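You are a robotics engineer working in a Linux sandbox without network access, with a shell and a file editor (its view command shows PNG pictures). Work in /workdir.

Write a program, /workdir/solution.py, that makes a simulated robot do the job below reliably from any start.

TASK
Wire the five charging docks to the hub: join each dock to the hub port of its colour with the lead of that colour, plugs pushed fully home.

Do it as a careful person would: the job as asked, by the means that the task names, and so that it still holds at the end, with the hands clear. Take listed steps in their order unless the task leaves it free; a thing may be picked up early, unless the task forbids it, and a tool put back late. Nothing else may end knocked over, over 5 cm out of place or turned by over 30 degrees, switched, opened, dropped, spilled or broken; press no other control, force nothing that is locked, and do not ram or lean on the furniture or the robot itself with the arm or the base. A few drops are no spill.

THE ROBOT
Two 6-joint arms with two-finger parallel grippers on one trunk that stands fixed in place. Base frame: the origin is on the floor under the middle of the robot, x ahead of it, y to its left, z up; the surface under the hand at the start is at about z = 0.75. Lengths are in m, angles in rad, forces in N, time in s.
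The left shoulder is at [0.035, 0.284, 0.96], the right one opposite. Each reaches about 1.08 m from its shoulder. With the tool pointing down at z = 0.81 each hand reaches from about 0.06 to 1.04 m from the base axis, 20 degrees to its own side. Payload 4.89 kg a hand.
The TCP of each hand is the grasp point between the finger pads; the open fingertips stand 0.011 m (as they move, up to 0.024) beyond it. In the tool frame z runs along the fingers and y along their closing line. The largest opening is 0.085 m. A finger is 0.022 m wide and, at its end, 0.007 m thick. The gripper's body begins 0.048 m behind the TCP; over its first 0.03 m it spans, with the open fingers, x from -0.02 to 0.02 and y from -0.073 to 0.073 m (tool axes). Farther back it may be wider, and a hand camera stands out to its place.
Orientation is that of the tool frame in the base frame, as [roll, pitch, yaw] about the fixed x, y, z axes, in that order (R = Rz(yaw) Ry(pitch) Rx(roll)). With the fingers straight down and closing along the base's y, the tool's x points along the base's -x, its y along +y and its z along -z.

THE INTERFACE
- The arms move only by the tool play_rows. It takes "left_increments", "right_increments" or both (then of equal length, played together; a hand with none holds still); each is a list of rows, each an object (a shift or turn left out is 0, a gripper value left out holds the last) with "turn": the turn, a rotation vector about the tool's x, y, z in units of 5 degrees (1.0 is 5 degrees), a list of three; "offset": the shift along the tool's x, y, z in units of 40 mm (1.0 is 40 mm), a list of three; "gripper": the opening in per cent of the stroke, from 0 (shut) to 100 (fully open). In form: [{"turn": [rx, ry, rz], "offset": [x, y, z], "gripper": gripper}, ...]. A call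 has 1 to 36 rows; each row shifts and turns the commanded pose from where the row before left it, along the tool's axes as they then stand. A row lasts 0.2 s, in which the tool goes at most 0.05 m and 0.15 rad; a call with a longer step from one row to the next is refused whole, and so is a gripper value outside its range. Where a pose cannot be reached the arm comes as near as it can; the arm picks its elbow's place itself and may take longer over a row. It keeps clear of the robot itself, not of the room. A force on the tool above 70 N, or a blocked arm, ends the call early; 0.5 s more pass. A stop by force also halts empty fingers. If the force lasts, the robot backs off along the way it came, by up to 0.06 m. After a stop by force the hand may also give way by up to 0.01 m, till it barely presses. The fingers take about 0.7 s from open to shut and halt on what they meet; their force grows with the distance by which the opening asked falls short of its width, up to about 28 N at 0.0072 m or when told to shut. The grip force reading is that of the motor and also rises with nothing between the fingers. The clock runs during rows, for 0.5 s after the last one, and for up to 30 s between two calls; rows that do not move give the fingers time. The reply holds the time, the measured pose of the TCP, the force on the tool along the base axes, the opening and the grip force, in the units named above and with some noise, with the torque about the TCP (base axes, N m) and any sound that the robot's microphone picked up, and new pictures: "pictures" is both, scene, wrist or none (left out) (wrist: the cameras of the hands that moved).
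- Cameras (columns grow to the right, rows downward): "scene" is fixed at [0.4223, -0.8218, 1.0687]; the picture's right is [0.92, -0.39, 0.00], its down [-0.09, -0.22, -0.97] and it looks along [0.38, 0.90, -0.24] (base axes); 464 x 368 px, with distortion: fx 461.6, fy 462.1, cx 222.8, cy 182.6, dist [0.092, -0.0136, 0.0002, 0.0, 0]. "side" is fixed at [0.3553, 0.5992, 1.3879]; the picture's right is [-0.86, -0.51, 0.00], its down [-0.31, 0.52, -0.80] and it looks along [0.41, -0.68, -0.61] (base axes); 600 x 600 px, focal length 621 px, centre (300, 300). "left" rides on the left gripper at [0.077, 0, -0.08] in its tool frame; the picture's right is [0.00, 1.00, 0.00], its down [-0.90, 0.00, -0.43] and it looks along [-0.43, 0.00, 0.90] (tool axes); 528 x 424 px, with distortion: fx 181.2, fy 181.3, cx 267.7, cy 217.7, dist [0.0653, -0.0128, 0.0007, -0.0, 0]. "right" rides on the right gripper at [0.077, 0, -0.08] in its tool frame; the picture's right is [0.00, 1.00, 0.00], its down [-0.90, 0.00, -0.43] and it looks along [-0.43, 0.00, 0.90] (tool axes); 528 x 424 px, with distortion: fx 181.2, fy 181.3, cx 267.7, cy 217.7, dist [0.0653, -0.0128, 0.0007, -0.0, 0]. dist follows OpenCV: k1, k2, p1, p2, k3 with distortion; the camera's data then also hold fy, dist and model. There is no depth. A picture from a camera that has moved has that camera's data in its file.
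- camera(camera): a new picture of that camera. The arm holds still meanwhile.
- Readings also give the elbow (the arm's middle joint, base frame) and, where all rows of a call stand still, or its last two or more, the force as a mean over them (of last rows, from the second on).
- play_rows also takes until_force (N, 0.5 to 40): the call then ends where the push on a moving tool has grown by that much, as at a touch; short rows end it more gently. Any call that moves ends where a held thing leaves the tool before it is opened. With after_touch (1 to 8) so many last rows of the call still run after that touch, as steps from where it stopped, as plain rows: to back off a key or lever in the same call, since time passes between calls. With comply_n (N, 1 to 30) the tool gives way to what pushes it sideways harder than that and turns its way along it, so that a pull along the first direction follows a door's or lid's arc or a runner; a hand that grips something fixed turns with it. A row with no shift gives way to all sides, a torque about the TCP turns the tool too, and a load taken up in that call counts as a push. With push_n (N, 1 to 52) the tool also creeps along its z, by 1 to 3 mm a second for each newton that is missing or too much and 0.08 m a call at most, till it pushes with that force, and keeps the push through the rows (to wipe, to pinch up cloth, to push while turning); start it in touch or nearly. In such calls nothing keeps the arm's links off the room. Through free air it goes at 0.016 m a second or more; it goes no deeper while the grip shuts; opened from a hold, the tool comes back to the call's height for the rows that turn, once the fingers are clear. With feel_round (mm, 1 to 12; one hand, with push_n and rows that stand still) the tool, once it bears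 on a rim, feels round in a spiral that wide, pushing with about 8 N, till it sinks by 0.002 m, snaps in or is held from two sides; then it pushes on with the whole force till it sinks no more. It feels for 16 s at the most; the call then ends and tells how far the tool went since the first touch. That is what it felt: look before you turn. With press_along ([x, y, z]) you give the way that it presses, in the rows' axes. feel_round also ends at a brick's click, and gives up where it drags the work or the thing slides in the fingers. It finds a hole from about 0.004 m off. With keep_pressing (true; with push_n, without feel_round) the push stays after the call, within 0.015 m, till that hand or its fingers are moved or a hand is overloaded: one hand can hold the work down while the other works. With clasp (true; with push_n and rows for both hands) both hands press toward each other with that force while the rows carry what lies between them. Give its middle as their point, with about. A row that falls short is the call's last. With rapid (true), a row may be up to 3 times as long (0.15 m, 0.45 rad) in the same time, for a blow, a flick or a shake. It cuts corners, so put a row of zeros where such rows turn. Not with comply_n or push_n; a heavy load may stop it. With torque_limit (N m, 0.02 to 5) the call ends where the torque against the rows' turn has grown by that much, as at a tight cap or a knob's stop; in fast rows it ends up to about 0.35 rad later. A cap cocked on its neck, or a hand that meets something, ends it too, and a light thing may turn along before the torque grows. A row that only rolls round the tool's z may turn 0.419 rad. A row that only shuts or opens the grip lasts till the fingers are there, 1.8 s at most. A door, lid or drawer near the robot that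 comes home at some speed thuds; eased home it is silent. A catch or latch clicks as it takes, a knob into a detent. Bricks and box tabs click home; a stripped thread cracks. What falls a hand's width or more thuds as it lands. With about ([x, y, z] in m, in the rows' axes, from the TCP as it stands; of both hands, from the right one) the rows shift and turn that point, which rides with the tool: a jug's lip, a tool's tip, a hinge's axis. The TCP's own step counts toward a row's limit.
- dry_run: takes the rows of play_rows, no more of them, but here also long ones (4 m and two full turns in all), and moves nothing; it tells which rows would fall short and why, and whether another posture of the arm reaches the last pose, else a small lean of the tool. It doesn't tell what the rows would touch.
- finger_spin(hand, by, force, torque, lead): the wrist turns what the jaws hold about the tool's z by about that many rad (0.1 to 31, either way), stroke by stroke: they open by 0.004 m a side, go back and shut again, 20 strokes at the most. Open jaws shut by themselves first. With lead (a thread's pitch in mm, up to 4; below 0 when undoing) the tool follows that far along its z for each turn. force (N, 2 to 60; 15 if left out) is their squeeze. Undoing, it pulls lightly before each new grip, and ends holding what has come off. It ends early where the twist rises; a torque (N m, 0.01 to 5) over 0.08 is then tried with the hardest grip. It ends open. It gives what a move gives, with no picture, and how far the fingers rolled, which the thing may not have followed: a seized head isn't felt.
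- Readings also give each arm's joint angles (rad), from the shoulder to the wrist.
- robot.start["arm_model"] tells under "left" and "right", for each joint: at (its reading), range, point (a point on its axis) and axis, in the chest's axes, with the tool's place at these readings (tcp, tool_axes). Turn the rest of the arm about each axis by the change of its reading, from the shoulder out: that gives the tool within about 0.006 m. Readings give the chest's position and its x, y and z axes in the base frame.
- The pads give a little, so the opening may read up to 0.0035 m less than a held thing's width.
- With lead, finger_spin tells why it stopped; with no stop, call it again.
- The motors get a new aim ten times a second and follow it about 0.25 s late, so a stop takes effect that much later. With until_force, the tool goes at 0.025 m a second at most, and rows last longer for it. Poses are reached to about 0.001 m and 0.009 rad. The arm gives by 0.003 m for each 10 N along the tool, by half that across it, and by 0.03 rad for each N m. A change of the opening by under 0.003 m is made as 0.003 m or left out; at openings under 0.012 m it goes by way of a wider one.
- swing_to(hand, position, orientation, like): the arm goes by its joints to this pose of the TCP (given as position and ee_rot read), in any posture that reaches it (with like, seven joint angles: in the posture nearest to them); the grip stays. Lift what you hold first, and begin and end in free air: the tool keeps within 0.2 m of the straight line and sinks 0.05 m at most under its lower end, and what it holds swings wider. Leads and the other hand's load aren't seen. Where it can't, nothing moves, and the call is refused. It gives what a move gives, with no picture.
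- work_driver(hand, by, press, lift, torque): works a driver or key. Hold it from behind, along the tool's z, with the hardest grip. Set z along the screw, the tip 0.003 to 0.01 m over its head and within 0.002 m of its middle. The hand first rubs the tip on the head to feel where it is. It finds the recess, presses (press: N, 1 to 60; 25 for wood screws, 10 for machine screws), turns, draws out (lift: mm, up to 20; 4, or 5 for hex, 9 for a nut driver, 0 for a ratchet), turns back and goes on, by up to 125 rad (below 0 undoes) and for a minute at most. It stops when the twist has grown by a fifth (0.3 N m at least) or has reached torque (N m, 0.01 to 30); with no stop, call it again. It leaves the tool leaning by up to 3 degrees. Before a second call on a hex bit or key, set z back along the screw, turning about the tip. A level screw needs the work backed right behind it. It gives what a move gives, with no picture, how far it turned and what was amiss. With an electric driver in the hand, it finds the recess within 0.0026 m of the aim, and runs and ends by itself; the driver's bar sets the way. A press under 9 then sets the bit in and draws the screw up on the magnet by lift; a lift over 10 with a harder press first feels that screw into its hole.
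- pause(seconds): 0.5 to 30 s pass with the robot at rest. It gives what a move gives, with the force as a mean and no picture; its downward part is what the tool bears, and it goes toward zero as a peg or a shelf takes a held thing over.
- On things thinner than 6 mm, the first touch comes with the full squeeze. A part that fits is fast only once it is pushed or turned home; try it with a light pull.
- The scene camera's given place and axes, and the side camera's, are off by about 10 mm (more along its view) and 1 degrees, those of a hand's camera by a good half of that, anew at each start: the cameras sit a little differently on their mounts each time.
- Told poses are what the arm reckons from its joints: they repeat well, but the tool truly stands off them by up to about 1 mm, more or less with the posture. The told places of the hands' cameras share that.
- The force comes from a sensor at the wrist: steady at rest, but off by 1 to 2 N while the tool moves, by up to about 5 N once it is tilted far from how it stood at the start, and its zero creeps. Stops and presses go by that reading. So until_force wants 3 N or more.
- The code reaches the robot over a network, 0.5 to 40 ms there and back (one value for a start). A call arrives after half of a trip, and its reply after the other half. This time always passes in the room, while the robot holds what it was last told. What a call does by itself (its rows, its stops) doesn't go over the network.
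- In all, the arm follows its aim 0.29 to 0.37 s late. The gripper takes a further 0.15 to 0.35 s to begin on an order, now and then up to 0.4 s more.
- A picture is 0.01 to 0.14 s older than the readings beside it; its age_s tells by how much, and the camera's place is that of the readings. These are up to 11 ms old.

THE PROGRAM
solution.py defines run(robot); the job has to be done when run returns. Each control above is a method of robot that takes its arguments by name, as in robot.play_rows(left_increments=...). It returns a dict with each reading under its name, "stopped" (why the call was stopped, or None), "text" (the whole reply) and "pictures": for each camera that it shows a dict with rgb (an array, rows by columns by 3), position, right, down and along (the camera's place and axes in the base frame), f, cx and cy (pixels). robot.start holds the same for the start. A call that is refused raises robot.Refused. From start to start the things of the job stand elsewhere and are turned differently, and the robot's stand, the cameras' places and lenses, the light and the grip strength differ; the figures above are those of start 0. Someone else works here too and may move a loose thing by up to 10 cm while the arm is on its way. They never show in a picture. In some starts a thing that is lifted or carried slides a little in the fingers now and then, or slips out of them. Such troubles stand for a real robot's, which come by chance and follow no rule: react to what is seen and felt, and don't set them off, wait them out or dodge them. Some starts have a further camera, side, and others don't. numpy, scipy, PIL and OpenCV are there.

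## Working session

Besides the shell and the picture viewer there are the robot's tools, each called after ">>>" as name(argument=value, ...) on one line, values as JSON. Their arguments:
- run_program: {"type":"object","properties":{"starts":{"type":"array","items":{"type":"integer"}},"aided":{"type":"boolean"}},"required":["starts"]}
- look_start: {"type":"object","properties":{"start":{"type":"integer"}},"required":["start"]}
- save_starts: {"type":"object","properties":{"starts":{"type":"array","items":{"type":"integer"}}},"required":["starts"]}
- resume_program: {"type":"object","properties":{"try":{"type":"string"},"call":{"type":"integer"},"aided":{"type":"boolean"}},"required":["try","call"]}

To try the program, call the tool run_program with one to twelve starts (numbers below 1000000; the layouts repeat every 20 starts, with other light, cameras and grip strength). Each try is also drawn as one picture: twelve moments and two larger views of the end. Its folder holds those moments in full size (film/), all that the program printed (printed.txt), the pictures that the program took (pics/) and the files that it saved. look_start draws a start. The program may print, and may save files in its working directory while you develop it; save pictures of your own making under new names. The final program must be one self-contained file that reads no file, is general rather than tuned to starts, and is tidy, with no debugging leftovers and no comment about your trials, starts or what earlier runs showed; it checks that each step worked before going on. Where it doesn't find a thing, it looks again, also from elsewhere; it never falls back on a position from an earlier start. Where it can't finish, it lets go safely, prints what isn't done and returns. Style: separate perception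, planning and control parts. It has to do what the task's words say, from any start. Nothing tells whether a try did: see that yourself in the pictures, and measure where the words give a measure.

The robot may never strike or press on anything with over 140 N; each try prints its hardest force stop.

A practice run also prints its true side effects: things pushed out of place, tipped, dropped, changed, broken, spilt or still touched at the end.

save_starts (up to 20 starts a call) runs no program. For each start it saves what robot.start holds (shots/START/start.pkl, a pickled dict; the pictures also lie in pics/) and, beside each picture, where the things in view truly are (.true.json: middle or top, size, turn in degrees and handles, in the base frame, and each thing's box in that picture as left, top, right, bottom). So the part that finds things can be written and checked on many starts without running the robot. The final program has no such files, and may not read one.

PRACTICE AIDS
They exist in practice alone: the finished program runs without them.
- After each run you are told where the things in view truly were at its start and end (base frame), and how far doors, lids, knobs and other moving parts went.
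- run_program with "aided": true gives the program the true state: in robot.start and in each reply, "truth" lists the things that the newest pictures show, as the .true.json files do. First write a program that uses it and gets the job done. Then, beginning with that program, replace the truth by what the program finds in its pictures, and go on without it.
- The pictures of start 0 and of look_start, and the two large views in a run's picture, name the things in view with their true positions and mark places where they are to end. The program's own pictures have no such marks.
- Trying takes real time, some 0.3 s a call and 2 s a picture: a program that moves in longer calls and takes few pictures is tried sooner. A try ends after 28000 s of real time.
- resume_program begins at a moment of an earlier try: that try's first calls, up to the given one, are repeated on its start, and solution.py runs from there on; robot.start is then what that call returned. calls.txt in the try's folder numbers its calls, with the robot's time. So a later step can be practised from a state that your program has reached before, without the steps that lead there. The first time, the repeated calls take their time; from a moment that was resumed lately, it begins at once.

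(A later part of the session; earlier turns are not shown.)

```bash
cd /workdir && sed -n 860,1250p solution.py
```

```text
@dataclass
class Draw:
    """Pinch a cord and draw its lead along the table."""
    colour: str
    hand: str
    pinch: Pose
    shift: np.ndarray
    lift: float


class Planner:
    """Chooses the next job from the state of the bench.

    Leads that are hooked into each other are unhooked first.  A lead is finished before the next
    is begun, and only while it can be lifted without being wound round another one; else it is
    first drawn out from beneath.
    """

    MAX_TRIES = 12      # jobs on one lead that bring no plug home

    def __init__(self, bench, reach, seated, outcomes, last_lifted):
        self.bench, self.row, self.ports, self.leads = bench, bench.row, bench.ports, bench.leads
        self.reach, self.seated, self.outcomes, self.last_lifted = reach, seated, outcomes, last_lifted

    def _plan_view(self, points):
        return self.row.local(points)[..., :2]

    def _foreign(self, lead):
        return np.vstack([FAR_AWAY] + [outline(other) for other in self.leads.values() if other is not lead])

    def _loose_kinds(self, lead):
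        return [kind for kind in KINDS if (lead.colour, kind) not in self.seated]

    def _uppers(self, lead):
        """The leads that lie on this one.  Finished ones do, unless it has been lifted since."""
        uppers = {}
        for crossing in self.bench.crossings:
            if crossing.lower == lead.colour:
                uppers[crossing.upper] = self.leads[crossing.upper]
            elif crossing.upper == lead.colour != self.last_lifted and self.leads[crossing.lower].anchored:
                uppers[crossing.lower] = self.leads[crossing.lower]
        return list(uppers.values())

    def _trapped(self, lead, shapes):
        """For shapes of a lead, round how many wired leads it would be wound on the way to its ports."""
        ways = np.concatenate([
            np.linspace(shapes[:, -KINDS.index(kind)], self._plan_view(self.ports[lead.colour, kind].p), 24)
            for kind in self._loose_kinds(lead)]).swapaxes(0, 1)
        count = np.zeros(len(shapes))
        for upper in self._uppers(lead):
            if upper.anchored:
                tree = cKDTree(self._plan_view(upper.points))
                count += np.all([tree.query(line, distance_upper_bound=0.012)[0].min(axis=1) < 1
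                                 for line in (shapes, ways)], axis=0)
        return count

    def _clears_housings(self, tool, opening):
        fingers = ((0.011, 0.008, FINGER_REACH), (0.011, 0.012, -0.008), (0.0195, 0.012, -0.016),
                   (0.0135, 0.030, -0.020), (0.020, 0.040, -0.040), (0.040, 0.040, -0.065))
        points = self.row.local(tool.apply([[sx * x, sy * (opening / 2 + y), z]
                                            for x, y, z in fingers for sx in (-1, 1) for sy in (-1, 1)]))
        return bool(np.all((points[:, 0] < -0.002) | (points[:, 2] > HOUSING_HEIGHT)))

    # ---- carrying a plug -------------------------------------------------------------

    def _inserters(self, key):
        """The hands and tilts that can push a plug into this port."""
        port = self.ports[key]
        poses = port.slid(x=0.005), port.slid(x=-0.012, z=CARRY_HEIGHT - SLOT_HEIGHT)
        return [(hand, tilt) for tilt in TILTS for hand in HANDS
                if all(self.reach[hand].covers(tool_at(pose, tilt)) for pose in poses)]

    def _carries(self, lead, plug):
        """The ways to take a plug with the fingers clear of everything else."""
        pose = as_gripped(plug.pose, self.row.p[2])
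        if plug.misfit > GOOD_FIT or abs(pose.yaw) > MAX_YAW or abs(pose.pitch) > 0.45:
            return
        grip = Pose(pose.apply([-GRIP_BACK, 0, 0]), turn(pose.yaw))
        rest = replace(lead, points=lead.from_end(plug.kind)[20:], plugs={**lead.plugs, plug.kind: None}, pieces=())
        obstacles = np.vstack([self._foreign(lead), outline(rest)])
        opening = plug.span + np.clip(0.005 + 2 * finger_room(grip, plug.span + 0.007, obstacles), 0.005, 0.009)
        room = finger_room(grip, opening, obstacles)
        if room < 0 and not plug.in_port:
            return
        inserters = self._inserters(plug.key)
        for hand in HANDS:
            for tilt in TILTS:
                tool = tool_at(pose, tilt)
                if (self.reach[hand].covers(tool) and self.reach[hand].covers(tool.raised(CARRY_HEIGHT))
                        and (plug.in_port or self._clears_housings(tool, opening))):
                    to_port = (hand, tilt) in inserters and not plug.on_side and abs(pose.pitch) < 0.25
                    yield Carry(plug, hand, tilt, opening, to_port,
                                (not to_port) + 2 * tilt + 0.2 * (room < 0.003) - 0.1 * SIDE[hand] * pose.p[1])

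    def _apart(self, lead, kind, points=None):
        """How far points (or its port) lie beside a plug's other end, toward the side where it belongs."""
        port, far_port = (self.ports[lead.colour, k].p for k in (kind, *set(KINDS) - {kind}))
        points = port if points is None else points
        return (points - lead.from_end(kind)[-1]) @ self.row.R[:, 1] * np.sign((port - far_port) @ self.row.R[:, 1])

    def _leading_kinds(self, lead):
        """The loose plugs that can go to their ports without passing the other end, which would make a loop."""
        loose = self._loose_kinds(lead)
        return [kind for kind in loose if self._apart(lead, kind) > 0.03 or lead.anchored or len(loose) == 1]

    def _cells(self):
        """Places on the table for the front of a plug."""
        return self.row.apply(grid(np.arange(-0.22, -0.04, 0.005), np.arange(-0.5, 0.5, 0.005), [BODY_HEIGHT / 2]))

    def _free_spot(self, job):
        """A clear place where the job's hand can lay its plug and one that reaches its port can take it."""
        plug, lead, port = job.plug, self.leads[job.plug.colour], self.ports[job.plug.key]
        cells = self._cells()
        other_end, tree = lead.from_end(plug.kind)[-1], cKDTree(self._foreign(lead)[:, :2])
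        lean = np.clip(1.5 * (cells[:, 1] - other_end[1]), -0.5, 0.5)
        headings = np.column_stack([np.cos(lean), np.sin(lean)])
        room = [tree.query(cells[:, :2] - back * headings)[0] for back in (GRIP_BACK, 0.05, 0.08)]
        stretch = np.linalg.norm(cells - other_end, axis=1) - 0.72 * LEAD_LENGTH
        costs = (np.linalg.norm(cells - port.p, axis=1) * (1.5 if job.to_port else 1.0)
                 + np.linalg.norm(cells - plug.pose.p, axis=1)
                 + 40 * np.maximum(PLUG_ROOM - room[0], 0) + 8 * np.maximum(0.015 - np.minimum(*room[1:]), 0)
                 + 10 * np.maximum(0.07 - self._apart(lead, plug.kind, cells), 0)
                 + 100 * np.maximum(stretch, 0) * bool(lead.anchored))
        for upper in self._uppers(lead):
            ways = np.linspace(plug.pose.p, cells, 30)[..., :2]
            costs += cKDTree(upper.points[:, :2]).query(ways)[0].min(axis=0) < 0.01
        inserters = self._inserters(plug.key)
        for cell in np.argsort(costs):
            spot = Pose(cells[cell], turn(lean[cell]))
            above = spot.raised(CARRY_HEIGHT)
            if self.reach[job.hand].covers(tool_at(above, job.tilt)) and any(
                    self.reach[hand].covers(tool_at(above, tilt), margin=0.04) for hand, tilt in inserters):
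                return spot
        return as_gripped(plug.pose, self.row.p[2])

    def _carry(self, lead):
        """The best plug of a lead to carry next, or None."""
        jobs = []
        for kind in self._leading_kinds(lead):
            if lead.plugs[kind] is not None:
                apart = self._apart(lead, kind)
                jobs += [(job.cost + 10 * max(0.08 - apart, 0) + apart, job)
                         for job in self._carries(lead, lead.plugs[kind])]
        job = min(jobs, key=lambda pair: pair[0], default=(0, None))[1]
        return job and replace(job, spot=self._free_spot(job))

    # ---- unhooking two leads ---------------------------------------------------------

    def _meetings(self, lead, kind, other):
        """Where a lead, followed from one plug, crosses another: the point's number, and whether it is on top."""
        line = lead.from_end(kind)
        return sorted((np.argmin(np.linalg.norm(line - crossing.point, axis=1)), crossing.upper == lead.colour)
                      for crossing in self.bench.crossings
                      if {crossing.lower, crossing.upper} == {lead.colour, other.colour})

    def _unhookings(self, lead, kind, other):
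        """Where a lead runs first over and then under another: ways to lift its plug back across."""
        meetings = self._meetings(lead, kind, other)
        on_top = [top for _, top in meetings]
        if len(set(on_top)) < 2 or on_top != sorted(on_top, reverse=True) or lead.plugs[kind] is None:
            return
        line, pivot = lead.from_end(kind), meetings[on_top.index(False)][0]
        cells = self._cells()
        chords = np.linalg.norm((cells - line[pivot])[:, :2], axis=1)
        headings = (cells - line[pivot])[:, :2] / chords[:, None]
        tree = cKDTree(np.vstack([self._foreign(lead), line[pivot:]])[:, :2])
        room = np.minimum(tree.query(cells[:, :2] - GRIP_BACK * headings)[0], tree.query(cells[:, :2])[0] + 0.003)
        moved = np.linalg.norm(cells - line[0], axis=1)
        costs = moved + 10 * np.maximum(PLUG_ROOM - room, 0) + np.abs(chords - pivot * SPACING)
        usable = ((crossing_counts(line[meetings[0][0] // 2], cells, other.points) == sum(on_top))
                  & (crossing_counts(line[min(pivot + 6, len(line) - 1)], cells, other.points) == 1) & (room > 0.021)
                  & (np.abs(moved - 0.085) < 0.06) & (np.abs(chords / (pivot * SPACING) - 0.88) < 0.14))
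        for job in self._carries(lead, lead.plugs[kind]):
            for cell in np.flatnonzero(usable):
                spot = Pose(cells[cell], turn(np.arctan2(*headings[cell, ::-1])))
                tool = tool_at(spot, job.tilt)
                if self.reach[job.hand].covers(tool.raised(CARRY_HEIGHT)) and self._clears_housings(tool, job.opening):
                    yield replace(job, to_port=False, spot=spot, cost=costs[cell] + job.tilt)

    def _unhook(self):
        """The easiest move that leaves one of two hooked leads wholly on top, or None."""
        loose = [lead for lead in self.leads.values() if lead.whole and not lead.anchored]
        return min((job for lead, other in permutations(loose, 2) if len(self.outcomes[lead.colour]) < 3
                    for kind in KINDS for job in self._unhookings(lead, kind, other)),
                   key=lambda job: job.cost, default=None)

    # ---- drawing a lead --------------------------------------------------------------

    def _anchors(self, lead):
        """The ports that hold an end of a lead, by kind."""
        return {kind: self.ports[lead.colour, kind].p for kind in KINDS
                if kind in lead.anchored or (lead.colour, kind) in self.seated}

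    def _pinches(self, lead):
        """Places on a cord, by the number of their link in the model, where the fingers have room."""
        foreign, pinches = self._foreign(lead), {}
        for link in range(NODES - 1):
            index = round((link + 0.5) / (NODES - 1) * (len(lead.points) - 1))
            if min(index, len(lead.points) - 1 - index) * SPACING < 0.048 or any(
                    np.linalg.norm(lead.points[index] - port) < 0.125 for port in self._anchors(lead).values()):
                continue
            along = lead.points[index + 2] - lead.points[index - 2]
            pinch = Pose(lead.points[index], turn(np.arctan(along[1] / (along[0] + 1e-9))))
            own = np.delete(lead.points, np.s_[max(index - 10, 0):index + 11], axis=0)
            if (finger_room(pinch, PINCH_OPENING, np.vstack([foreign, own])) > 0.002
                    and self._clears_housings(tool_on_cord(pinch), PINCH_OPENING)):
                pinches[link] = pinch
        return pinches

    def _shape_costs(self, lead, shapes):
        """How badly a lead would lie in these shapes."""
        room = cKDTree(self._plan_view(self._foreign(lead))).query(shapes, distance_upper_bound=0.05)[0]
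        costs = (self._trapped(lead, shapes) + 0.5 * np.mean(room < 0.012, axis=1)
                 + 10 * np.maximum(np.abs(shapes[..., 1]).max(axis=1) - 0.54, 0)
                 + 10 * np.maximum(shapes[..., 0].max(axis=1) + 0.03, 0) * (not lead.anchored)
                 + 10 * np.maximum(np.mean(shapes[..., 0] < -TABLE_DEPTH, axis=1) - 0.64, 0))
        for kind in self._loose_kinds(lead):
            line, gaps = (values[:, ::1 - 2 * KINDS.index(kind)] for values in (shapes, room))
            own = np.linalg.norm(line[:, 7:] - line[:, 1:2], axis=-1).min(axis=1)
            yaw = np.abs(np.arctan2(*(line[:, 0] - line[:, 2]).T[::-1]))
            crowding = (np.maximum(PLUG_ROOM - np.minimum(gaps[:, 1], own - 0.01), 0)
                        + np.maximum(0.022 - gaps[:, 0], 0) + 0.3 * np.maximum(0.012 - gaps[:, 2:4].min(axis=1), 0))
            costs += ((25 if kind in self._leading_kinds(lead) else 6) * crowding
                      + 30 * np.maximum(0.055 - TABLE_DEPTH - line[:, 1, 0], 0)
                      + 15 * np.maximum(line[:, 1, 0] + 0.05, 0)
                      + 0.05 * yaw + np.maximum(yaw - MAX_YAW + 0.5, 0))
        return costs

    def _draw(self, lead, least):
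        """The draw of at least so many steps that leaves a lead best placed for little effort, or None."""
        pinches, uppers = self._pinches(lead), self._uppers(lead)
        if not pinches:
            return None
        lift = 0.010 if uppers else 0.035
        nodes = self._plan_view(lead.points[np.rint(np.linspace(0, len(lead.points) - 1, NODES)).astype(int)])
        pinched, angles, frictions = grid(list(pinches), np.radians(np.arange(0, 360, 15)), FRICTIONS).T
        pinched, steps = pinched.astype(int), STEP * np.column_stack([np.cos(angles), np.sin(angles)])
        from_pinch = np.abs(np.arange(NODES) - pinched[:, None] - 0.5) * len(lead.points) * SPACING / NODES
        drag = frictions[:, None] * np.minimum(from_pinch / (0.065 + 1.6 * lift), 1) ** 4
        for kind, end in zip(KINDS, ([0, 1], [-1, -2])):
            drag[:, end] = 100 if kind in lead.anchored else 6 * drag[:, end]
        over = cKDTree(self._plan_view(np.vstack([FAR_AWAY] + [upper.points for upper in uppers])))
        others = cKDTree(self._plan_view(self._foreign(lead)))
        start = self._plan_view([pinches[link].p for link in pinched])
        costs, barred = [], np.zeros(len(pinched), bool)
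        for count, shapes in enumerate(trailed(nodes, drag, pinched, steps, 17), 1):
            pinch = start + count * steps
            barred |= (over.query(pinch)[0] < 0.018) | (pinch[:, 0] > -0.05)
            for kind, port in self._anchors(lead).items():
                before, after = (np.linalg.norm(at - self._plan_view(port), axis=1) for at in (start, pinch))
                barred |= after > np.maximum(0.85 * from_pinch[:, -KINDS.index(kind)] * (kind in lead.anchored), before)
            cost = self._shape_costs(lead, shapes) + STEP * count + 0.2 * (others.query(pinch)[0] < 0.022)
            cost = np.where(barred | (count < least), np.inf, cost)
            costs.append(cost.reshape(-1, len(FRICTIONS)).mean(axis=1))
        pinched, steps = pinched[::len(FRICTIONS)], steps[::len(FRICTIONS)]
        costs = np.array(costs)
        for done, case in zip(*np.unravel_index(np.argsort(costs, axis=None)[:200], costs.shape)):
            pinch, shift = pinches[pinched[case]], self.row.R[:, :2] @ steps[case] * (done + 1)
            tools = [tool_on_cord(pose).raised(0.05) for pose in (pinch, pinch.shifted(shift))]
            for hand in sorted(HANDS, key=lambda hand: -SIDE[hand] * (pinch.p + shift / 2)[1]):
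                if costs[done, case] < np.inf and all(map(self.reach[hand].covers, tools)):
                    return Draw(lead.colour, hand, pinch, shift, lift)
        return None

    # ---- the order of the leads ------------------------------------------------------

    def _burial(self, lead, colour):
        """What it costs to draw a lead out of the arch that the lead of this colour will make."""
        a, b = (self.row.local(self.ports[colour, kind].p)[1] for kind in KINDS)
        x, y = self._plan_view(lead.points).T
        bow = np.sqrt(max(2 * ((LEAD_LENGTH - 2 * SLEEVE_END) / np.pi) ** 2 - ((a - b) / 2) ** 2, 0))
        inside = 1 - ((y - (a + b) / 2) / (abs(a - b) / 2 + 0.02)) ** 2
        depth = (SLEEVE_END + 0.02 + bow * np.sqrt(np.maximum(inside, 0))) * (inside > 0)
        buried = x + depth > 0
        return 0.2 + (x + depth).max() + 5 * max(depth[buried].max() - 0.18, 0) if buried.any() else 0.0

    def _tugging(self, crossing):
        """What it costs to wire the lower lead of a crossing first: most, if much cord must slide through."""
        lead, slides = self.leads[crossing.lower], [0.0]
        for kind in self._loose_kinds(lead):
            slack = np.argmin(np.linalg.norm(lead.from_end(kind) - crossing.point, axis=1)) * SPACING
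            slides.append(np.linalg.norm(self.ports[lead.colour, kind].p - crossing.point) - slack)
        return 0.8 + 5 * max(slides)

    def _order(self):
        """The unfinished leads in the order that needs the least drawing."""
        open_leads = [colour for colour, lead in self.leads.items() if self._loose_kinds(lead)]
        done = [colour for colour in COLOURS if all((colour, kind) in self.seated for kind in KINDS)]
        burial = {(a, b): self._burial(self.leads[a], b) for a in open_leads for b in COLOURS}
        tugging = Counter()
        for crossing in self.bench.crossings:
            tugging[crossing.lower, crossing.upper] += self._tugging(crossing)

        def cost(order):
            return sum(max((burial[colour, other] for other in (*done, *order[:rank])), default=0.0)
                       + sum(tugging[colour, other] for other in order[rank:])
                       + rank * (10 * bool(self._anchors(self.leads[colour])) + 0.3 * (colour == self.last_lifted))
                       - rank * (not self.leads[colour].whole)
                       for rank, colour in enumerate(order))

        return [self.leads[colour] for colour in min(permutations(open_leads), key=cost)]

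    def _advance(self, lead):
        """The next job on one lead, or None."""
        outcomes, carry = self.outcomes[lead.colour], self._carry(lead)
        drawn = outcomes.count(Outcome.DRAWN)
        trapped = self._trapped(lead, self._plan_view(lead.points)[None])[0] and drawn < 4
        if carry is not None and (carry.plug.in_port or not (trapped or outcomes[-2:] == [Outcome.MISSED] * 2)):
            return carry
        return self._draw(lead, 2 + drawn) or carry

    def choose(self):
        """The next job, or None."""
        jobs = (self._advance(lead) for lead in self._order() if len(self.outcomes[lead.colour]) < self.MAX_TRIES)
        return self._unhook() or next(filter(None, jobs), None)

# ======================================================================================
# Control
# ======================================================================================

class Setback(Exception):
    """A step did not work; the bench has to be looked at again."""


class Caught(Setback):
    """A lead holds back the plug that is being carried."""


class Arms:
    """Moves the hands to poses and keeps track of what they were last told."""

    MAX_ROWS, MAX_TURN = 35, 0.14      # a call keeps one more row for settling before a picture

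    def __init__(self, robot):
        self.robot, self.reply = robot, robot.start
        self.aim = {hand: self.pose(hand) for hand in HANDS}
        self.mount = {hand: np.zeros(6) for hand in HANDS}

    def pose(self, hand):
        return Pose(self.reply[hand + "_position"], turn(*self.reply[hand + "_ee_rot"][::-1]))

    def force(self, hand):
        return np.array(self.reply[hand + "_ft_force"])

    def opening(self, hand):
        return self.reply[hand + "_gripper_width"]

    def heard(self, *sounds):
        return any(sound in str(self.reply.get("heard", "")) for sound in sounds)

    def view(self, hand):
        pictures = self.reply.get("pictures") or {}
        if hand not in pictures:
            pictures = self.robot.camera(camera=hand)["pictures"]
        return View(pictures[hand], self.mount[hand], self.opening(hand) > 0.07)

    def _fell_short(self, hand):
        """Whether a hand could not follow its rows, by the robot's word or by more than lag and give explain."""
        off, load = self.aim[hand].inverse() @ self.pose(hand), np.linalg.norm(self.force(hand))
        return (f"{hand} hand out of reach" in self.reply["text"]
                or np.linalg.norm(off.p) > 0.015 + 0.0005 * load
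                or Rotation.from_matrix(off.R).magnitude() > 0.045 + 0.001 * load)

    def _play(self, rows, look, **options):
        """Plays rows for one or both hands; False if they were refused, stopped or fell short."""
        try:
            self.reply = self.robot.play_rows(**{hand + "_increments": rows[hand] for hand in rows},
                                              pictures="wrist" if look else "none", **options)
            astray = [hand for hand in rows if self.reply["stopped"] or self._fell_short(hand)]
        except self.robot.Refused:
            self.reply = self.robot.pause(seconds=0.5)
            astray = list(rows)
        self.aim.update({hand: self.pose(hand) for hand in astray})
        return not astray

    def _row(self, hand, target, left):
        """The next of so many equal rows to a target; it takes up what rounding left of the last one."""
        rest = self.aim[hand].inverse() @ target
        offset = np.round(rest.p / left / 0.04, 3)
        spin = np.round(np.degrees(Rotation.from_matrix(rest.R).as_rotvec()) / left / 5, 3)
        self.aim[hand] = self.aim[hand] @ Pose(offset * 0.04, Rotation.from_rotvec(np.radians(spin * 5)).as_matrix())
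        return {"offset": offset.tolist(), "turn": spin.tolist()}

    def move(self, targets, step=0.04, opening=None, guard=None, look=False):
        """Moves one or both hands in a straight line; False if they did not get there."""
        count = 1
        for hand, target in targets.items():
            rest = self.aim[hand].inverse() @ target
            count = max(count, int(np.ceil(np.linalg.norm(rest.p) / step)),
                        int(np.ceil(Rotation.from_matrix(rest.R).magnitude() / self.MAX_TURN)))
```

```bash
cd /workdir && sed -n 1250,1640p solution.py
```

```text
                        int(np.ceil(Rotation.from_matrix(rest.R).magnitude() / self.MAX_TURN)))
        options = {} if guard is None else {"until_force": guard}
        for first in range(count, 0, -self.MAX_ROWS):
            lefts = range(first, max(first - self.MAX_ROWS, 0), -1)
            settle = look and lefts[-1] == 1
            rows = {hand: [self._row(hand, target, left) for left in lefts] + [{}] * settle
                    for hand, target in targets.items()}
            if opening is not None and first == count:
                for hand in rows:
                    rows[hand][0]["gripper"] = float(100 * opening / STROKE)
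            if not self._play(rows, settle, **options):
                return False
        return True

    def place(self, hand, target, tolerance=0.002, **options):
        """A move through free air that is corrected until the readings show the hand there."""
        for _ in range(3):
            if not self.move({hand: target}, **options):
                return False
            error = np.linalg.norm(self.pose(hand).p - target.p)
            if error < tolerance:
                break
            self.aim[hand] = Pose(self.pose(hand).p, self.aim[hand].R)
        return error < 0.002

    def grip(self, hand, opening, look=False):
        self._play({hand: [{"gripper": float(100 * opening / STROKE)}, {}]}, look)


@dataclass
class Hold:
    """A plug in the fingers: its pose in the tool's frame and its edges in the hand's picture."""
    pose: Pose
    edges: np.ndarray


class Wiring:
    """The whole job, step by step."""

    MAX_JOBS = 70
    SEARCH = ((0, 0), (0, 1), (0, -1), (1, 0), (-1, 0))     # aims at a port, in steps across and upward
    HOME, HOME_IF_PROVEN = 0.0012, 0.0025                   # a plug that stands out less looks home
    PUSH_AT_MOUTH, PUSH_AFTER_SNAP, HARDEST_PUSH = 22, 26, 48

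    def __init__(self, robot):
        self.arms = Arms(robot)
        self.reach = {hand: Reach(robot.start, hand) for hand in HANDS}
        self.row = None
        self.ports, self.table = {}, {}     # by hand, as that hand's own camera measured them
        self.seated, self.snapped, self.last_lifted = set(), set(), None
        self.outcomes = {colour: [] for colour in COLOURS}      # since that lead's last plug went home

    # ---- looking ---------------------------------------------------------------------

    def park(self, hand):
        place = Pose([0.55, 0.48 * SIDE[hand], ROUGH_TABLE_HEIGHT + 0.18], FINGERS_DOWN)
        if np.linalg.norm(self.arms.aim[hand].p - place.p) > 0.01:
            self.arms.move({hand: place})

    def free_the_way(self, hand):
        self.park(HANDS[1 - HANDS.index(hand)])

    def look_from(self, poses):
        self.arms.move({hand: self.reach[hand].nearest(pose) for hand, pose in poses.items()},
                       opening=STROKE, look=True)
        return [self.arms.view(hand) for hand in poses]

    def find_rough_row(self):
        """Looks ahead from several places until the row of ports shows."""
        views = []
        for ahead in (0.72, 0.80, 0.62):
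            for shift in (-0.1, 0.1):
                views += self.look_from({hand: Pose([ahead, 0.24 * SIDE[hand] + shift, ROUGH_TABLE_HEIGHT + 0.15],
                                                    turn(pitch=-0.5) @ FINGERS_DOWN) for hand in HANDS})
            found = find_row(views)
            if found is not None:
                return found
        raise Setback("the row of ports was not found")

    def find_ports(self):
        """Calibrates both hand cameras on the ports and notes where all ten are."""
        row, points = self.find_rough_row()
        sightings, measured = {hand: [] for hand in HANDS}, {}
        for extra in (0.0, 0.07, 0.14):
            for hand in HANDS:
                self.free_the_way(hand)
                middle = row.local([row.p[0], 0, 0])[1]
                end = SIDE[hand] * (np.max(SIDE[hand] * row.local(points)[:, 1]) + extra)
                for pose in calibration_poses(row.slid(x=-extra / 7), middle, end):
                    sightings[hand] += find_slots(self.look_from({hand: pose})[0])
                result = calibrate(sightings[hand], row)
                if result is not None and len(result[1]) >= 3:
                    self.arms.mount[hand], measured[hand] = result
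            if len(measured) == 2 and len({**measured["left"], **measured["right"]}) == len(KEYS):
                break
        else:
            raise Setback("not all ports were found")
        row = row_frame(list({**measured["left"], **measured["right"]}.values()))
        self.row = row.slid(y=row.local([0, 0, 0])[1])
        for hand, other in (HANDS, HANDS[::-1]):
            self.ports[hand] = {key: Pose(point, self.row.R)
                                for key, point in {**measured[other], **measured[hand]}.items()}
            self.table[hand] = row_frame(list(measured[hand].values())).p[2]

    def survey(self, first):
        """Looks over the table, from further places while an unfinished lead is not seen whole."""
        views, wanted = [], {colour for colour, _ in set(KEYS) - self.seated}
        for variant in range(first, first + 3):
            views += [view for poses in survey_poses(self.row, variant) for view in self.look_from(poses)]
            bench = Bench(views, self.row, self.ports["right"], self.seated)
            if all(colour in bench.leads and bench.leads[colour].whole for colour in wanted):
                break
        return bench

    def inspect(self, key):
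        """Looks at a port from close by and notes whether its plug is home; returns the plug's pose or None."""
        hand = "left" if self.ports["left"][key].p[1] > 0 else "right"
        port, outcomes, was_home = self.ports[hand][key], self.outcomes[key[0]], key in self.seated
        proven = key in self.snapped and (was_home or outcomes.count(Outcome.PUSHED) > 1)
        self.free_the_way(hand)
        self.seated.discard(key)
        for back, aside in ((0.035, 0.018), (0.055, 0.010)):
            views = [self.look_from({hand: tool_in_row(port, -back, y, 0.062, tilt=0.3)})[0] for y in (-aside, aside)]
            pose = fit_seated_plug(views, key, port)
            if pose is not None:
                break
        else:
            self.snapped.discard(key)
            return None
        seat = port.inverse() @ pose
        if -seat.p[0] < (self.HOME_IF_PROVEN if proven else self.HOME) and abs(seat.yaw) < 0.14:
            self.seated.add(key)
            if not was_home:
                outcomes.clear()
        return pose

    def reconcile(self, bench):
        """Takes a close look wherever the survey disagrees with what is noted as home."""
        for lead in bench.leads.values():
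            for kind, plug in lead.plugs.items():
                if plug is not None and plug.misfit < np.inf and plug.in_port != (plug.key in self.seated):
                    pose = self.inspect(plug.key)
                    if plug.in_port:
                        lead.plugs[kind] = pose and replace(plug, pose=pose)

    # ---- the fingers at the table ----------------------------------------------------

    def come_down(self, hand, tool, look=False):
        """Lowers open fingers to a pose; returns by how much a touch has kept them above it."""
        arms = self.arms
        if not arms.place(hand, tool.raised(0.05), tolerance=0.001):
            raise Setback("the hand does not get there")
        if arms.move({hand: tool.raised(0.012)}, step=0.005, guard=6) and arms.move(
                {hand: tool}, step=0.0015, guard=4, look=look):
            return 0.0
        short = arms.pose(hand).p[2] - tool.p[2]
        if short > 0.004:
            raise Setback("something is in the fingers' way")
        return short + 0.0004

    def let_go(self, hand):
        """Takes the load off, opens the fingers a little and lifts them, giving way to what hangs on them."""
        arms = self.arms
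        arms.move({hand: arms.pose(hand)}, step=0.004)
        if arms.reply[hand + "_grip_force"] > 5:
            arms.grip(hand, max(arms.opening(hand) + 0.007, PINCH_OPENING))
        for _ in range(6):
            tool, idle = arms.aim[hand], arms.force(hand)
            if arms.move({hand: tool.shifted(-0.025 * tool.R[:, 2])}, step=0.005, guard=6) and arms.move(
                    {hand: arms.aim[hand].raised(self.table[hand] + 0.11 - arms.aim[hand].p[2])}, step=0.01, guard=6):
                return
            pull = (arms.force(hand) - idle) * [1, 1, 0]
            arms.move({hand: tool}, step=0.005, guard=6)
            arms.move({hand: tool.shifted(0.02 * pull / (np.linalg.norm(pull) + 1e-6))}, step=0.004, guard=4)

    # ---- drawing a lead --------------------------------------------------------------

    def draw(self, job):
        arms, hand = self.arms, job.hand
        height = job.pinch.p[2] - self.table[hand] - CORD_RADIUS
        pinch = job.pinch.raised(-min(height + 0.002, 0.006) if height > -0.004 else -0.006)
        arms.place(hand, tool_on_cord(pinch).raised(0.05), opening=PINCH_OPENING, look=True)
        beside = find_cord(arms.view(hand), job.colour, job.pinch)
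        if beside is None:
            raise Setback("the cord is not where it was seen")
        tool = tool_on_cord(pinch.slid(y=beside))
        tool = tool.raised(self.come_down(hand, tool))
        arms.move({hand: tool}, step=0.002)
        arms.grip(hand, 0.0)
        if not 0.0012 < arms.opening(hand) < 0.0065:
            raise Setback("the fingers did not close on the cord alone")
        end = tool.shifted(job.shift)
        end = end.raised(max(self.table[hand] + FINGER_REACH + 0.002 - end.p[2], 0.0))
        top = self.table[hand] + FINGER_REACH + job.lift
        drawn = all(arms.move({hand: pose.raised(max(top - pose.p[2], 0.0))}, step=0.005, guard=5)
                    for pose in (tool, end))
        arms.move({hand: arms.aim[hand].raised(end.p[2] - arms.aim[hand].p[2])}, step=0.004, guard=4)
        if not drawn:
            raise Caught("the lead is caught")

    # ---- carrying a plug -------------------------------------------------------------

    def locate(self, hand, plug, guess, usable):
        """A plug's pose from the newest picture of this hand."""
        pose = find_again(self.arms.view(hand), plug, guess, usable)
        if pose is None:
            raise Setback("the plug is not where it was seen")
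        return pose

    def pick(self, job):
        """Grips a plug by its body."""
        arms, hand, plug = self.arms, job.hand, job.plug
        pose = as_gripped(plug.pose, self.table[hand])
        arms.place(hand, tool_at(pose, job.tilt).raised(CARRY_HEIGHT), opening=job.opening, look=True)
        if not plug.in_port:
            pose = self.locate(hand, plug, pose, View.unhidden)
        short = self.come_down(hand, tool_at(pose, job.tilt), look=True)
        for _ in range(0 if plug.in_port else 2):
            pose = self.locate(hand, plug, pose, View.in_frame)
            tool = tool_at(pose, job.tilt).raised(short)
            off = arms.pose(hand).inverse() @ tool
            if np.linalg.norm(off.p[:2]) < 0.0015 and abs(off.yaw) < 0.12:
                break
            arms.move({hand: tool}, step=0.003, guard=6, look=True)
        along, _, up = tool_at(pose, job.tilt).p @ pose.R - arms.pose(hand).p @ pose.R
        arms.grip(hand, 0.0, look=True)
        if abs(arms.opening(hand) - plug.span) > 0.0013:
            raise Setback("the fingers did not close on the plug alone")
        held = tool_at(Pose([0, 0, 0]), job.tilt).inverse().slid(x=along, z=up)
        return Hold(held, body_ends(arms.view(hand), plug.colour, arms.pose(hand) @ held, plug.span))

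    def has_slid(self, job, hold):
        """Whether the newest picture shows the plug elsewhere in the fingers than when it was gripped."""
        view, pose = self.arms.view(job.hand), self.arms.pose(job.hand) @ hold.pose
        front, rear = np.abs(body_ends(view, job.plug.colour, pose, job.plug.span) - hold.edges)
        return rear > 2.0 or min(front, rear) > 1.2

    def take_to(self, job, target, look=False):
        """Moves a held plug through the air."""
        arrived = self.arms.move({job.hand: target}, step=0.012, guard=6, look=look)
        if self.arms.opening(job.hand) < job.plug.span - 0.003:
            raise Setback("the plug slipped out")
        if not arrived:
            raise Caught("the lead is caught")

    def rise(self, job):
        tool = self.arms.aim[job.hand]
        self.take_to(job, tool.raised(self.table[job.hand] + CARRY_HEIGHT + 0.02 - tool.p[2]))

    def lay_down(self, job, spot):
        """Lays a held plug down; one that was gripped on its side is tipped so that it falls flat."""
        arms, hand = self.arms, job.hand
        spot = as_gripped(spot, self.table[hand])
        if job.plug.on_side:
            roll = 0.7 * (-1) ** len(self.outcomes[job.colour])
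            tipped = (spot.raised(0.011) @ Pose([0, 0, 0], turn(roll=angle)) for angle in (roll, -roll))
            spot = next((pose for pose in tipped
                         if self.reach[hand].covers(tool_at(pose, job.tilt).raised(CARRY_HEIGHT))), spot)
        target = tool_at(spot, job.tilt)
        self.take_to(job, target.raised(CARRY_HEIGHT - BODY_HEIGHT / 2))
        if arms.move({hand: target.raised(0.012)}, step=0.005, guard=6):
            arms.move({hand: target.raised(0.0005)}, step=0.002, guard=4)

    def push(self, job, hold):
        """Pushes a held plug into its port and on past the snap, harder after each failure; True if it is in."""
        arms, hand, key, tip = self.arms, job.hand, job.plug.key, TIP_LENGTH[job.plug.kind]
        port, idle, start = self.ports[hand][key], arms.force(hand), arms.aim[hand]
        harder = 8 * sum(outcome in (Outcome.FAILED, Outcome.PUSHED) for outcome in self.outcomes[job.colour])

        def gap():
            return -port.local(arms.pose(hand).apply(hold.pose.p))[0]

        ahead, peak = port.R[:, 0], 0.0
        for travel in max(gap() - tip, 0.0) + 0.0015 * np.arange(1, 31):
            moved = arms.move({hand: start.shifted(ahead * travel)}, step=0.002)
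            force = (idle - arms.force(hand)) @ ahead
            if arms.heard("snap", "click"):
                self.snapped.add(key)
            if key in self.snapped:
                limit = max(self.PUSH_AFTER_SNAP + harder, peak + 6)
            else:
                peak = max(peak, force)
                limit = self.PUSH_AT_MOUTH + harder if gap() > tip - 0.0025 else self.HARDEST_PUSH
            if not moved or gap() < -0.004 or force > min(limit, self.HARDEST_PUSH):
                break
        return key in self.snapped or (gap() < self.HOME and not self.has_slid(job, hold))

    def plug_in(self, job, hold):
        """Brings a held plug to its port and pushes it home, trying again beside a miss."""
        arms, hand = self.arms, job.hand
        port, tip = self.ports[hand][job.plug.key], TIP_LENGTH[job.plug.kind]
        self.take_to(job, port.slid(x=-STAGE_BACK, z=CARRY_HEIGHT - SLOT_HEIGHT) @ hold.pose.inverse(), look=True)
        for attempt, offset in enumerate(self.SEARCH):
            if self.has_slid(job, hold):
                raise Setback("the plug has slid in the fingers")
            ready = port.slid(-tip - 0.005, *(0.0017 * np.array(offset))) @ hold.pose.inverse()
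            if attempt == 0:
                self.take_to(job, ready.raised(CARRY_HEIGHT - SLOT_HEIGHT))
            if not arms.place(hand, ready, tolerance=0.0006, step=0.005, guard=6):
                raise Setback("the way to the port is not free")
            if self.push(job, hold):
                return
            arms.move({hand: ready}, step=0.004, look=True)
        raise Setback("the plug does not go into its port")

    def press_home(self, job, hold):
        """Sets a held plug that already sticks in its port straight, and pushes it in."""
        port = self.ports[job.hand][job.plug.key]
        straight = port.slid(x=min(port.local(job.plug.pose.p)[0], 0.0))
        self.arms.move({job.hand: straight @ hold.pose.inverse()}, step=0.002)
        self.push(job, hold)

    def carry(self, job, hold):
        """Takes a held plug to its port or its spot; if that fails, lays it down where it can be taken again."""
        self.last_lifted = job.colour
        self.snapped.discard(job.plug.key)
        try:
            self.rise(job)
            if job.to_port:
                self.plug_in(job, hold)
            else:
                self.lay_down(job, job.spot)
        except Setback as setback:
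            if self.arms.opening(job.hand) > job.plug.span - 0.003:
                self.rise(job)
                self.lay_down(job, job.plug.pose if isinstance(setback, Caught) else job.spot)
            raise

    # ---- the whole job ---------------------------------------------------------------

    def attempt(self, job):
        """Carries out a job and tells what came of it."""
        if_it_fails = Outcome.DRAWN if isinstance(job, Draw) else Outcome.MISSED
        try:
            if isinstance(job, Draw):
                self.draw(job)
                return Outcome.DRAWN
            hold = self.pick(job)
            if_it_fails = Outcome.FAILED
            if job.plug.in_port:
                self.press_home(job, hold)
                return Outcome.PUSHED
            self.carry(job, hold)
            return Outcome.PUSHED if job.to_port else Outcome.LAID
        except Setback as setback:
            print(f"{job.colour} lead: {setback}")
            return if_it_fails

    def do(self, job):
        """Attempts a job, leaves the hand clear and checks a plug that went in."""
        self.free_the_way(job.hand)
        outcome = self.attempt(job)
        self.let_go(job.hand)
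        self.outcomes[job.colour].append(outcome)
        if outcome is Outcome.PUSHED:
            self.inspect(job.plug.key)

    def work(self):
        self.find_ports()
        idle = 0
        for _ in range(self.MAX_JOBS):
            if len(self.seated) == len(KEYS):
                for key in sorted(KEYS, key=lambda key: self.ports["left"][key].p[1]):
                    self.inspect(key)
                if len(self.seated) == len(KEYS):
                    return
            bench = self.survey(idle + sum(map(len, self.outcomes.values())))
            self.reconcile(bench)
            job = Planner(bench, self.reach, self.seated, self.outcomes, self.last_lifted).choose()
            idle = idle + 1 if job is None else 0
            if idle > 2:
                return
            if job is not None:
                self.do(job)


def run(robot):
    wiring = Wiring(robot)
    try:
        wiring.work()
    except Setback as setback:
        print(setback)
    for hand in HANDS:
        wiring.park(hand)
    missing = [f"{kind} {colour}" for colour, kind in KEYS if (colour, kind) not in wiring.seated]
    print("Not done, plugs not home: " + ", ".join(missing) if missing else "Done: all ten plugs are home.")
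```

>>> run_program(starts=[20,21,22,23,24,25,26,27,28,29])

```text
start 20: the simulator could not run this start; take another

start 21: the program ran to its end; ended at 965 s after 464 calls; force stops 0; side effects: none; picture: runs/017_start21/film.png
truly, at the start (base frame, m): blue charging lead middle [0.72, 0.289, 0.752]; wide blue plug middle [0.843, 0.256, 0.754], turned -89.0 degrees; small blue plug middle [0.84, 0.326, 0.754], turned -89.0 degrees; red charging lead middle [0.597, -0.007, 0.751]; wide red plug middle [0.715, -0.053, 0.754], turned -96.0 degrees; small red plug middle [0.721, 0.017, 0.754], turned -96.0 degrees; orange charging lead middle [0.715, -0.081, 0.754]; wide orange plug middle [0.828, -0.028, 0.754], turned -81.0 degrees; small orange plug middle [0.838, -0.097, 0.754], turned -81.0 degrees; yellow charging lead middle [0.638, -0.183, 0.752]; wide yellow plug middle [0.765, -0.174, 0.754], turned -70.0 degrees; small yellow plug middle [0.739, -0.108, 0.754], turned -70.0 degrees; green charging lead middle [0.592, -0.381, 0.751]; wide green plug middle [0.672, -0.282, 0.754], turned -55.0 degrees; small green plug middle [0.711, -0.34, 0.754], turned -55.0 degrees; docked smartwatch middle [0.948, -0.265, 0.814], turned -90.0 degrees
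truly, at the end (base frame, m): blue charging lead middle [0.772, 0.008, 0.769]; wide blue plug middle [0.887, -0.085, 0.788], turned -90.0 degrees; small blue plug middle [0.886, 0.095, 0.788], turned -90.0 degrees; red charging lead middle [0.8, 0.115, 0.769]; wide red plug middle [0.887, -0.045, 0.788], turned -90.0 degrees; small red plug middle [0.886, 0.275, 0.788], turned -89.0 degrees; orange charging lead middle [0.778, -0.237, 0.768]; wide orange plug middle [0.887, -0.125, 0.788], turned -90.0 degrees; small orange plug middle [0.886, -0.355, 0.788], turned -90.0 degrees; yellow charging lead middle [0.773, 0.092, 0.768]; wide yellow plug middle [0.887, -0.005, 0.788], turned -90.0 degrees; small yellow plug middle [0.886, 0.185, 0.788], turned -90.0 degrees; green charging lead middle [0.767, -0.208, 0.769]; wide green plug middle [0.887, -0.165, 0.788], turned -90.0 degrees; small green plug middle [0.886, -0.265, 0.788], turned -90.0 degrees; docked smartwatch middle [0.948, -0.355, 0.814], turned -90.0 degrees
Done: all ten plugs are home.

start 22: the simulator could not run this start; take another

start 23: the simulator could not run this start; take another

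start 24: the program ran to its end; ended at 968 s after 469 calls; force stops 0; side effects: none; picture: runs/017_start24/film.png
truly, at the start (base frame, m): blue charging lead middle [0.669, 0.207, 0.752]; wide blue plug middle [0.785, 0.155, 0.754], turned -98.0 degrees; small blue plug middle [0.794, 0.224, 0.754], turned -98.0 degrees; red charging lead middle [0.707, 0.022, 0.752]; wide red plug middle [0.834, 0.015, 0.754], turned -77.0 degrees; small red plug middle [0.817, 0.083, 0.754], turned -77.0 degrees; orange charging lead middle [0.674, -0.144, 0.752]; wide orange plug middle [0.758, -0.05, 0.754], turned -58.0 degrees; small orange plug middle [0.795, -0.109, 0.754], turned -58.0 degrees; yellow charging lead middle [0.633, -0.181, 0.753]; wide yellow plug middle [0.761, -0.164, 0.754], turned -65.0 degrees; small yellow plug middle [0.728, -0.102, 0.754], turned -62.0 degrees; green charging lead middle [0.669, -0.413, 0.752]; wide green plug middle [0.793, -0.386, 0.754], turned -94.0 degrees; small green plug middle [0.787, -0.456, 0.754], turned -94.0 degrees; docked smartwatch middle [0.948, -0.405, 0.814], turned -90.0 degrees
truly, at the end (base frame, m): blue charging lead middle [0.772, -0.045, 0.769]; wide blue plug middle [0.887, -0.135, 0.788], turned -91.0 degrees; small blue plug middle [0.886, 0.045, 0.788], turned -90.0 degrees; red charging lead middle [0.8, 0.064, 0.769]; wide red plug middle [0.887, -0.095, 0.788], turned -90.0 degrees; small red plug middle [0.886, 0.225, 0.788], turned -90.0 degrees; orange charging lead middle [0.778, -0.29, 0.771]; wide orange plug middle [0.887, -0.175, 0.788], turned -90.0 degrees; small orange plug middle [0.886, -0.405, 0.788], turned -91.0 degrees; yellow charging lead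 middle [0.773, 0.037, 0.769]; wide yellow plug middle [0.887, -0.055, 0.789], turned -90.0 degrees; small yellow plug middle [0.886, 0.135, 0.788], turned -90.0 degrees; green charging lead middle [0.768, -0.269, 0.766]; wide green plug middle [0.887, -0.215, 0.788], turned -90.0 degrees; small green plug middle [0.886, -0.315, 0.788], turned -90.0 degrees; docked smartwatch middle [0.948, -0.405, 0.814], turned -90.0 degrees
Done: all ten plugs are home.

start 25: the program ran to its end; ended at 986 s after 463 calls; force stops 0; side effects: none; picture: runs/017_start25/film.png
truly, at the start (base frame, m): blue charging lead middle [0.707, 0.27, 0.752]; wide blue plug middle [0.834, 0.261, 0.754], turned -78.0 degrees; small blue plug middle [0.818, 0.329, 0.754], turned -78.0 degrees; red charging lead middle [0.661, 0.042, 0.752]; wide red plug middle [0.788, 0.057, 0.754], turned -67.0 degrees; small red plug middle [0.76, 0.121, 0.754], turned -67.0 degrees; orange charging lead middle [0.729, -0.089, 0.752]; wide orange plug middle [0.852, -0.057, 0.754], turned -91.0 degrees; small orange plug middle [0.849, -0.127, 0.754], turned -91.0 degrees; yellow charging lead middle [0.644, -0.064, 0.753]; wide yellow plug middle [0.761, -0.114, 0.754], turned -97.0 degrees; small yellow plug middle [0.768, -0.044, 0.754], turned -97.0 degrees; green charging lead middle [0.665, -0.342, 0.752]; wide green plug middle [0.792, -0.331, 0.754], turned -101.0 degrees; small green plug middle [0.777, -0.4, 0.754], turned -101.0 degrees
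truly, at the end (base frame, m): blue charging lead middle [0.772, 0.004, 0.768]; wide blue plug middle [0.887, -0.085, 0.788], turned -90.0 degrees; small blue plug middle [0.886, 0.095, 0.788], turned -90.0 degrees; red charging lead middle [0.798, 0.116, 0.776]; wide red plug middle [0.887, -0.045, 0.788], turned -90.0 degrees; small red plug middle [0.886, 0.275, 0.788], turned -90.0 degrees; orange charging lead middle [0.778, -0.24, 0.771]; wide orange plug middle [0.887, -0.125, 0.788], turned -90.0 degrees; small orange plug middle [0.886, -0.355, 0.788], turned -91.0 degrees; yellow charging lead middle [0.774, 0.094, 0.767]; wide yellow plug middle [0.887, -0.005, 0.788], turned -91.0 degrees; small yellow plug middle [0.886, 0.185, 0.788], turned -90.0 degrees; green charging lead middle [0.768, -0.222, 0.767]; wide green plug middle [0.887, -0.165, 0.788], turned -90.0 degrees; small green plug middle [0.886, -0.265, 0.788], turned -90.0 degrees; docked smartwatch middle [0.948, -0.355, 0.814], turned -90.0 degrees
Done: all ten plugs are home.

start 26: the simulator could not run this start; take another

start 27: the program ran to its end; ended at 949 s after 450 calls; force stops 0; side effects: none; picture: runs/017_start27/film.png
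truly, at the start (base frame, m): blue charging lead middle [0.647, 0.241, 0.752]; wide blue plug middle [0.757, 0.176, 0.754], turned -104.0 degrees; small blue plug middle [0.773, 0.244, 0.754], turned -104.0 degrees; red charging lead middle [0.667, 0.106, 0.752]; wide red plug middle [0.764, 0.024, 0.754], turned -114.0 degrees; small red plug middle [0.792, 0.088, 0.754], turned -114.0 degrees; orange charging lead middle [0.663, -0.152, 0.753]; wide orange plug middle [0.771, -0.065, 0.754], turned -64.0 degrees; small orange plug middle [0.775, -0.144, 0.754], turned -55.0 degrees; yellow charging lead middle [0.729, -0.231, 0.752]; wide yellow plug middle [0.853, -0.265, 0.754], turned -97.0 degrees; small yellow plug middle [0.847, -0.199, 0.754], turned -84.0 degrees; green charging lead middle [0.699, -0.328, 0.752]; wide green plug middle [0.824, -0.309, 0.754], turned -97.0 degrees; small green plug middle [0.814, -0.378, 0.754], turned -97.0 degrees; docked smartwatch middle [0.948, -0.405, 0.814], turned -90.0 degrees
truly, at the end (base frame, m): blue charging lead middle [0.772, -0.045, 0.769]; wide blue plug middle [0.887, -0.135, 0.788], turned -90.0 degrees; small blue plug middle [0.886, 0.045, 0.788], turned -90.0 degrees; red charging lead middle [0.8, 0.064, 0.769]; wide red plug middle [0.887, -0.095, 0.788], turned -91.0 degrees; small red plug middle [0.886, 0.225, 0.788], turned -90.0 degrees; orange charging lead middle [0.778, -0.289, 0.771]; wide orange plug middle [0.887, -0.175, 0.788], turned -90.0 degrees; small orange plug middle [0.886, -0.405, 0.788], turned -90.0 degrees; yellow charging lead middle [0.774, 0.034, 0.768]; wide yellow plug middle [0.887, -0.055, 0.788], turned -90.0 degrees; small yellow plug middle [0.886, 0.135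, 0.788], turned -90.0 degrees; green charging lead middle [0.768, -0.269, 0.767]; wide green plug middle [0.887, -0.215, 0.788], turned -90.0 degrees; small green plug middle [0.886, -0.315, 0.788], turned -90.0 degrees; docked smartwatch middle [0.948, -0.405, 0.814], turned -90.0 degrees
Done: all ten plugs are home.

start 28: the program ran to its end; ended at 1040 s after 489 calls; force stops 0; side effects: none; picture: runs/017_start28/film.png
truly, at the start (base frame, m): blue charging lead middle [0.73, 0.346, 0.752]; wide blue plug middle [0.837, 0.277, 0.754], turned -107.0 degrees; small blue plug middle [0.856, 0.344, 0.754], turned -107.0 degrees; red charging lead middle [0.645, 0.025, 0.752]; wide red plug middle [0.757, -0.035, 0.754], turned -102.0 degrees; small red plug middle [0.77, 0.034, 0.754], turned -102.0 degrees; orange charging lead middle [0.712, -0.16, 0.753]; wide orange plug middle [0.833, -0.119, 0.754], turned -88.0 degrees; small orange plug middle [0.834, -0.189, 0.754], turned -88.0 degrees; yellow charging lead middle [0.68, -0.204, 0.752]; wide yellow plug middle [0.806, -0.224, 0.754], turned -83.0 degrees; small yellow plug middle [0.796, -0.155, 0.754], turned -83.0 degrees; green charging lead middle [0.675, -0.399, 0.752]; wide green plug middle [0.792, -0.35, 0.754], turned -83.0 degrees; small green plug middle [0.799, -0.42, 0.754], turned -83.0 degrees; docked smartwatch middle [0.948, 0.275, 0.814], turned -90.0 degrees
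truly, at the end (base frame, m): blue charging lead middle [0.772, 0.01, 0.769]; wide blue plug middle [0.887, -0.085, 0.788], turned -90.0 degrees; small blue plug middle [0.886, 0.095, 0.788], turned -90.0 degrees; red charging lead middle [0.8, 0.114, 0.768]; wide red plug middle [0.887, -0.045, 0.788], turned -91.0 degrees; small red plug middle [0.886, 0.275, 0.788], turned -89.0 degrees; orange charging lead middle [0.779, -0.24, 0.768]; wide orange plug middle [0.887, -0.125, 0.788], turned -90.0 degrees; small orange plug middle [0.886, -0.355, 0.788], turned -91.0 degrees; yellow charging lead middle [0.773, 0.089, 0.768]; wide yellow plug middle [0.887, -0.005, 0.788], turned -90.0 degrees; small yellow plug middle [0.886, 0.185, 0.788], turned -89.0 degrees; green charging lead middle [0.768, -0.208, 0.769]; wide green plug middle [0.887, -0.165, 0.788], turned -90.0 degrees; small green plug middle [0.886, -0.265, 0.788], turned -90.0 degrees; docked smartwatch middle [0.948, -0.355, 0.814], turned -90.0 degrees
Done: all ten plugs are home.

start 29: the program ran to its end; ended at 984 s after 477 calls; force stops 0; side effects: none; picture: runs/017_start29/film.png
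truly, at the start (base frame, m): blue charging lead middle [0.704, 0.223, 0.752]; wide blue plug middle [0.83, 0.243, 0.754], turned -65.0 degrees; small blue plug middle [0.799, 0.305, 0.754], turned -65.0 degrees; red charging lead middle [0.614, 0.007, 0.752]; wide red plug middle [0.74, 0.024, 0.754], turned -67.0 degrees; small red plug middle [0.712, 0.087, 0.754], turned -67.0 degrees; orange charging lead middle [0.738, -0.076, 0.752]; wide orange plug middle [0.86, -0.043, 0.754], turned -91.0 degrees; small orange plug middle [0.858, -0.113, 0.754], turned -91.0 degrees; yellow charging lead middle [0.722, -0.281, 0.753]; wide yellow plug middle [0.845, -0.252, 0.754], turned -60.0 degrees; small yellow plug middle [0.81, -0.19, 0.754], turned -63.0 degrees; green charging lead middle [0.706, -0.302, 0.753]; wide green plug middle [0.833, -0.317, 0.755], turned -108.0 degrees; small green plug middle [0.803, -0.379, 0.754], turned -113.0 degrees; docked smartwatch middle [0.948, -0.355, 0.814], turned -90.0 degrees
truly, at the end (base frame, m): blue charging lead middle [0.772, 0.004, 0.769]; wide blue plug middle [0.887, -0.085, 0.788], turned -90.0 degrees; small blue plug middle [0.886, 0.095, 0.788], turned -90.0 degrees; red charging lead middle [0.8, 0.115, 0.769]; wide red plug middle [0.887, -0.045, 0.788], turned -90.0 degrees; small red plug middle [0.886, 0.275, 0.788], turned -89.0 degrees; orange charging lead middle [0.778, -0.24, 0.771]; wide orange plug middle [0.887, -0.125, 0.788], turned -90.0 degrees; small orange plug middle [0.886, -0.355, 0.788], turned -91.0 degrees; yellow charging lead middle [0.774, 0.084, 0.767]; wide yellow plug middle [0.887, -0.005, 0.788], turned -90.0 degrees; small yellow plug middle [0.886, 0.185, 0.787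], turned -89.0 degrees; green charging lead middle [0.768, -0.222, 0.767]; wide green plug middle [0.887, -0.165, 0.788], turned -89.0 degrees; small green plug middle [0.886, -0.265, 0.788], turned -90.0 degrees; docked smartwatch middle [0.948, -0.355, 0.814], turned -90.0 degrees
Done: all ten plugs are home.
```

```bash
cd /workdir && ls -d runs/017_* && for d in runs/017_*; do echo "== $d: $(ls $d | tr '\n' ' ')"; [ -f $d/printed.txt ] && cut -c1-200 $d/printed.txt | tail -6; done; cmp solution.py core.py && echo "solution.py is the clean build"
```

```text
runs/017_start20
runs/017_start21
runs/017_start22
runs/017_start23
runs/017_start24
runs/017_start25
runs/017_start26
runs/017_start27
runs/017_start28
runs/017_start29
== runs/017_start20: pics printed.txt solution.py 
== runs/017_start21: calls.txt film film.png pics printed.txt solution.py 
Done: all ten plugs are home.
== runs/017_start22: pics printed.txt solution.py 
== runs/017_start23: pics printed.txt solution.py 
== runs/017_start24: calls.txt film film.png pics printed.txt solution.py 
Done: all ten plugs are home.
== runs/017_start25: calls.txt film film.png pics printed.txt solution.py 
Done: all ten plugs are home.
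== runs/017_start26: pics printed.txt solution.py 
== runs/017_start27: calls.txt film film.png pics printed.txt solution.py 
Done: all ten plugs are home.
== runs/017_start28: calls.txt film film.png pics printed.txt solution.py 
Done: all ten plugs are home.
== runs/017_start29: calls.txt film film.png pics printed.txt solution.py 
Done: all ten plugs are home.
solution.py is the clean build
```

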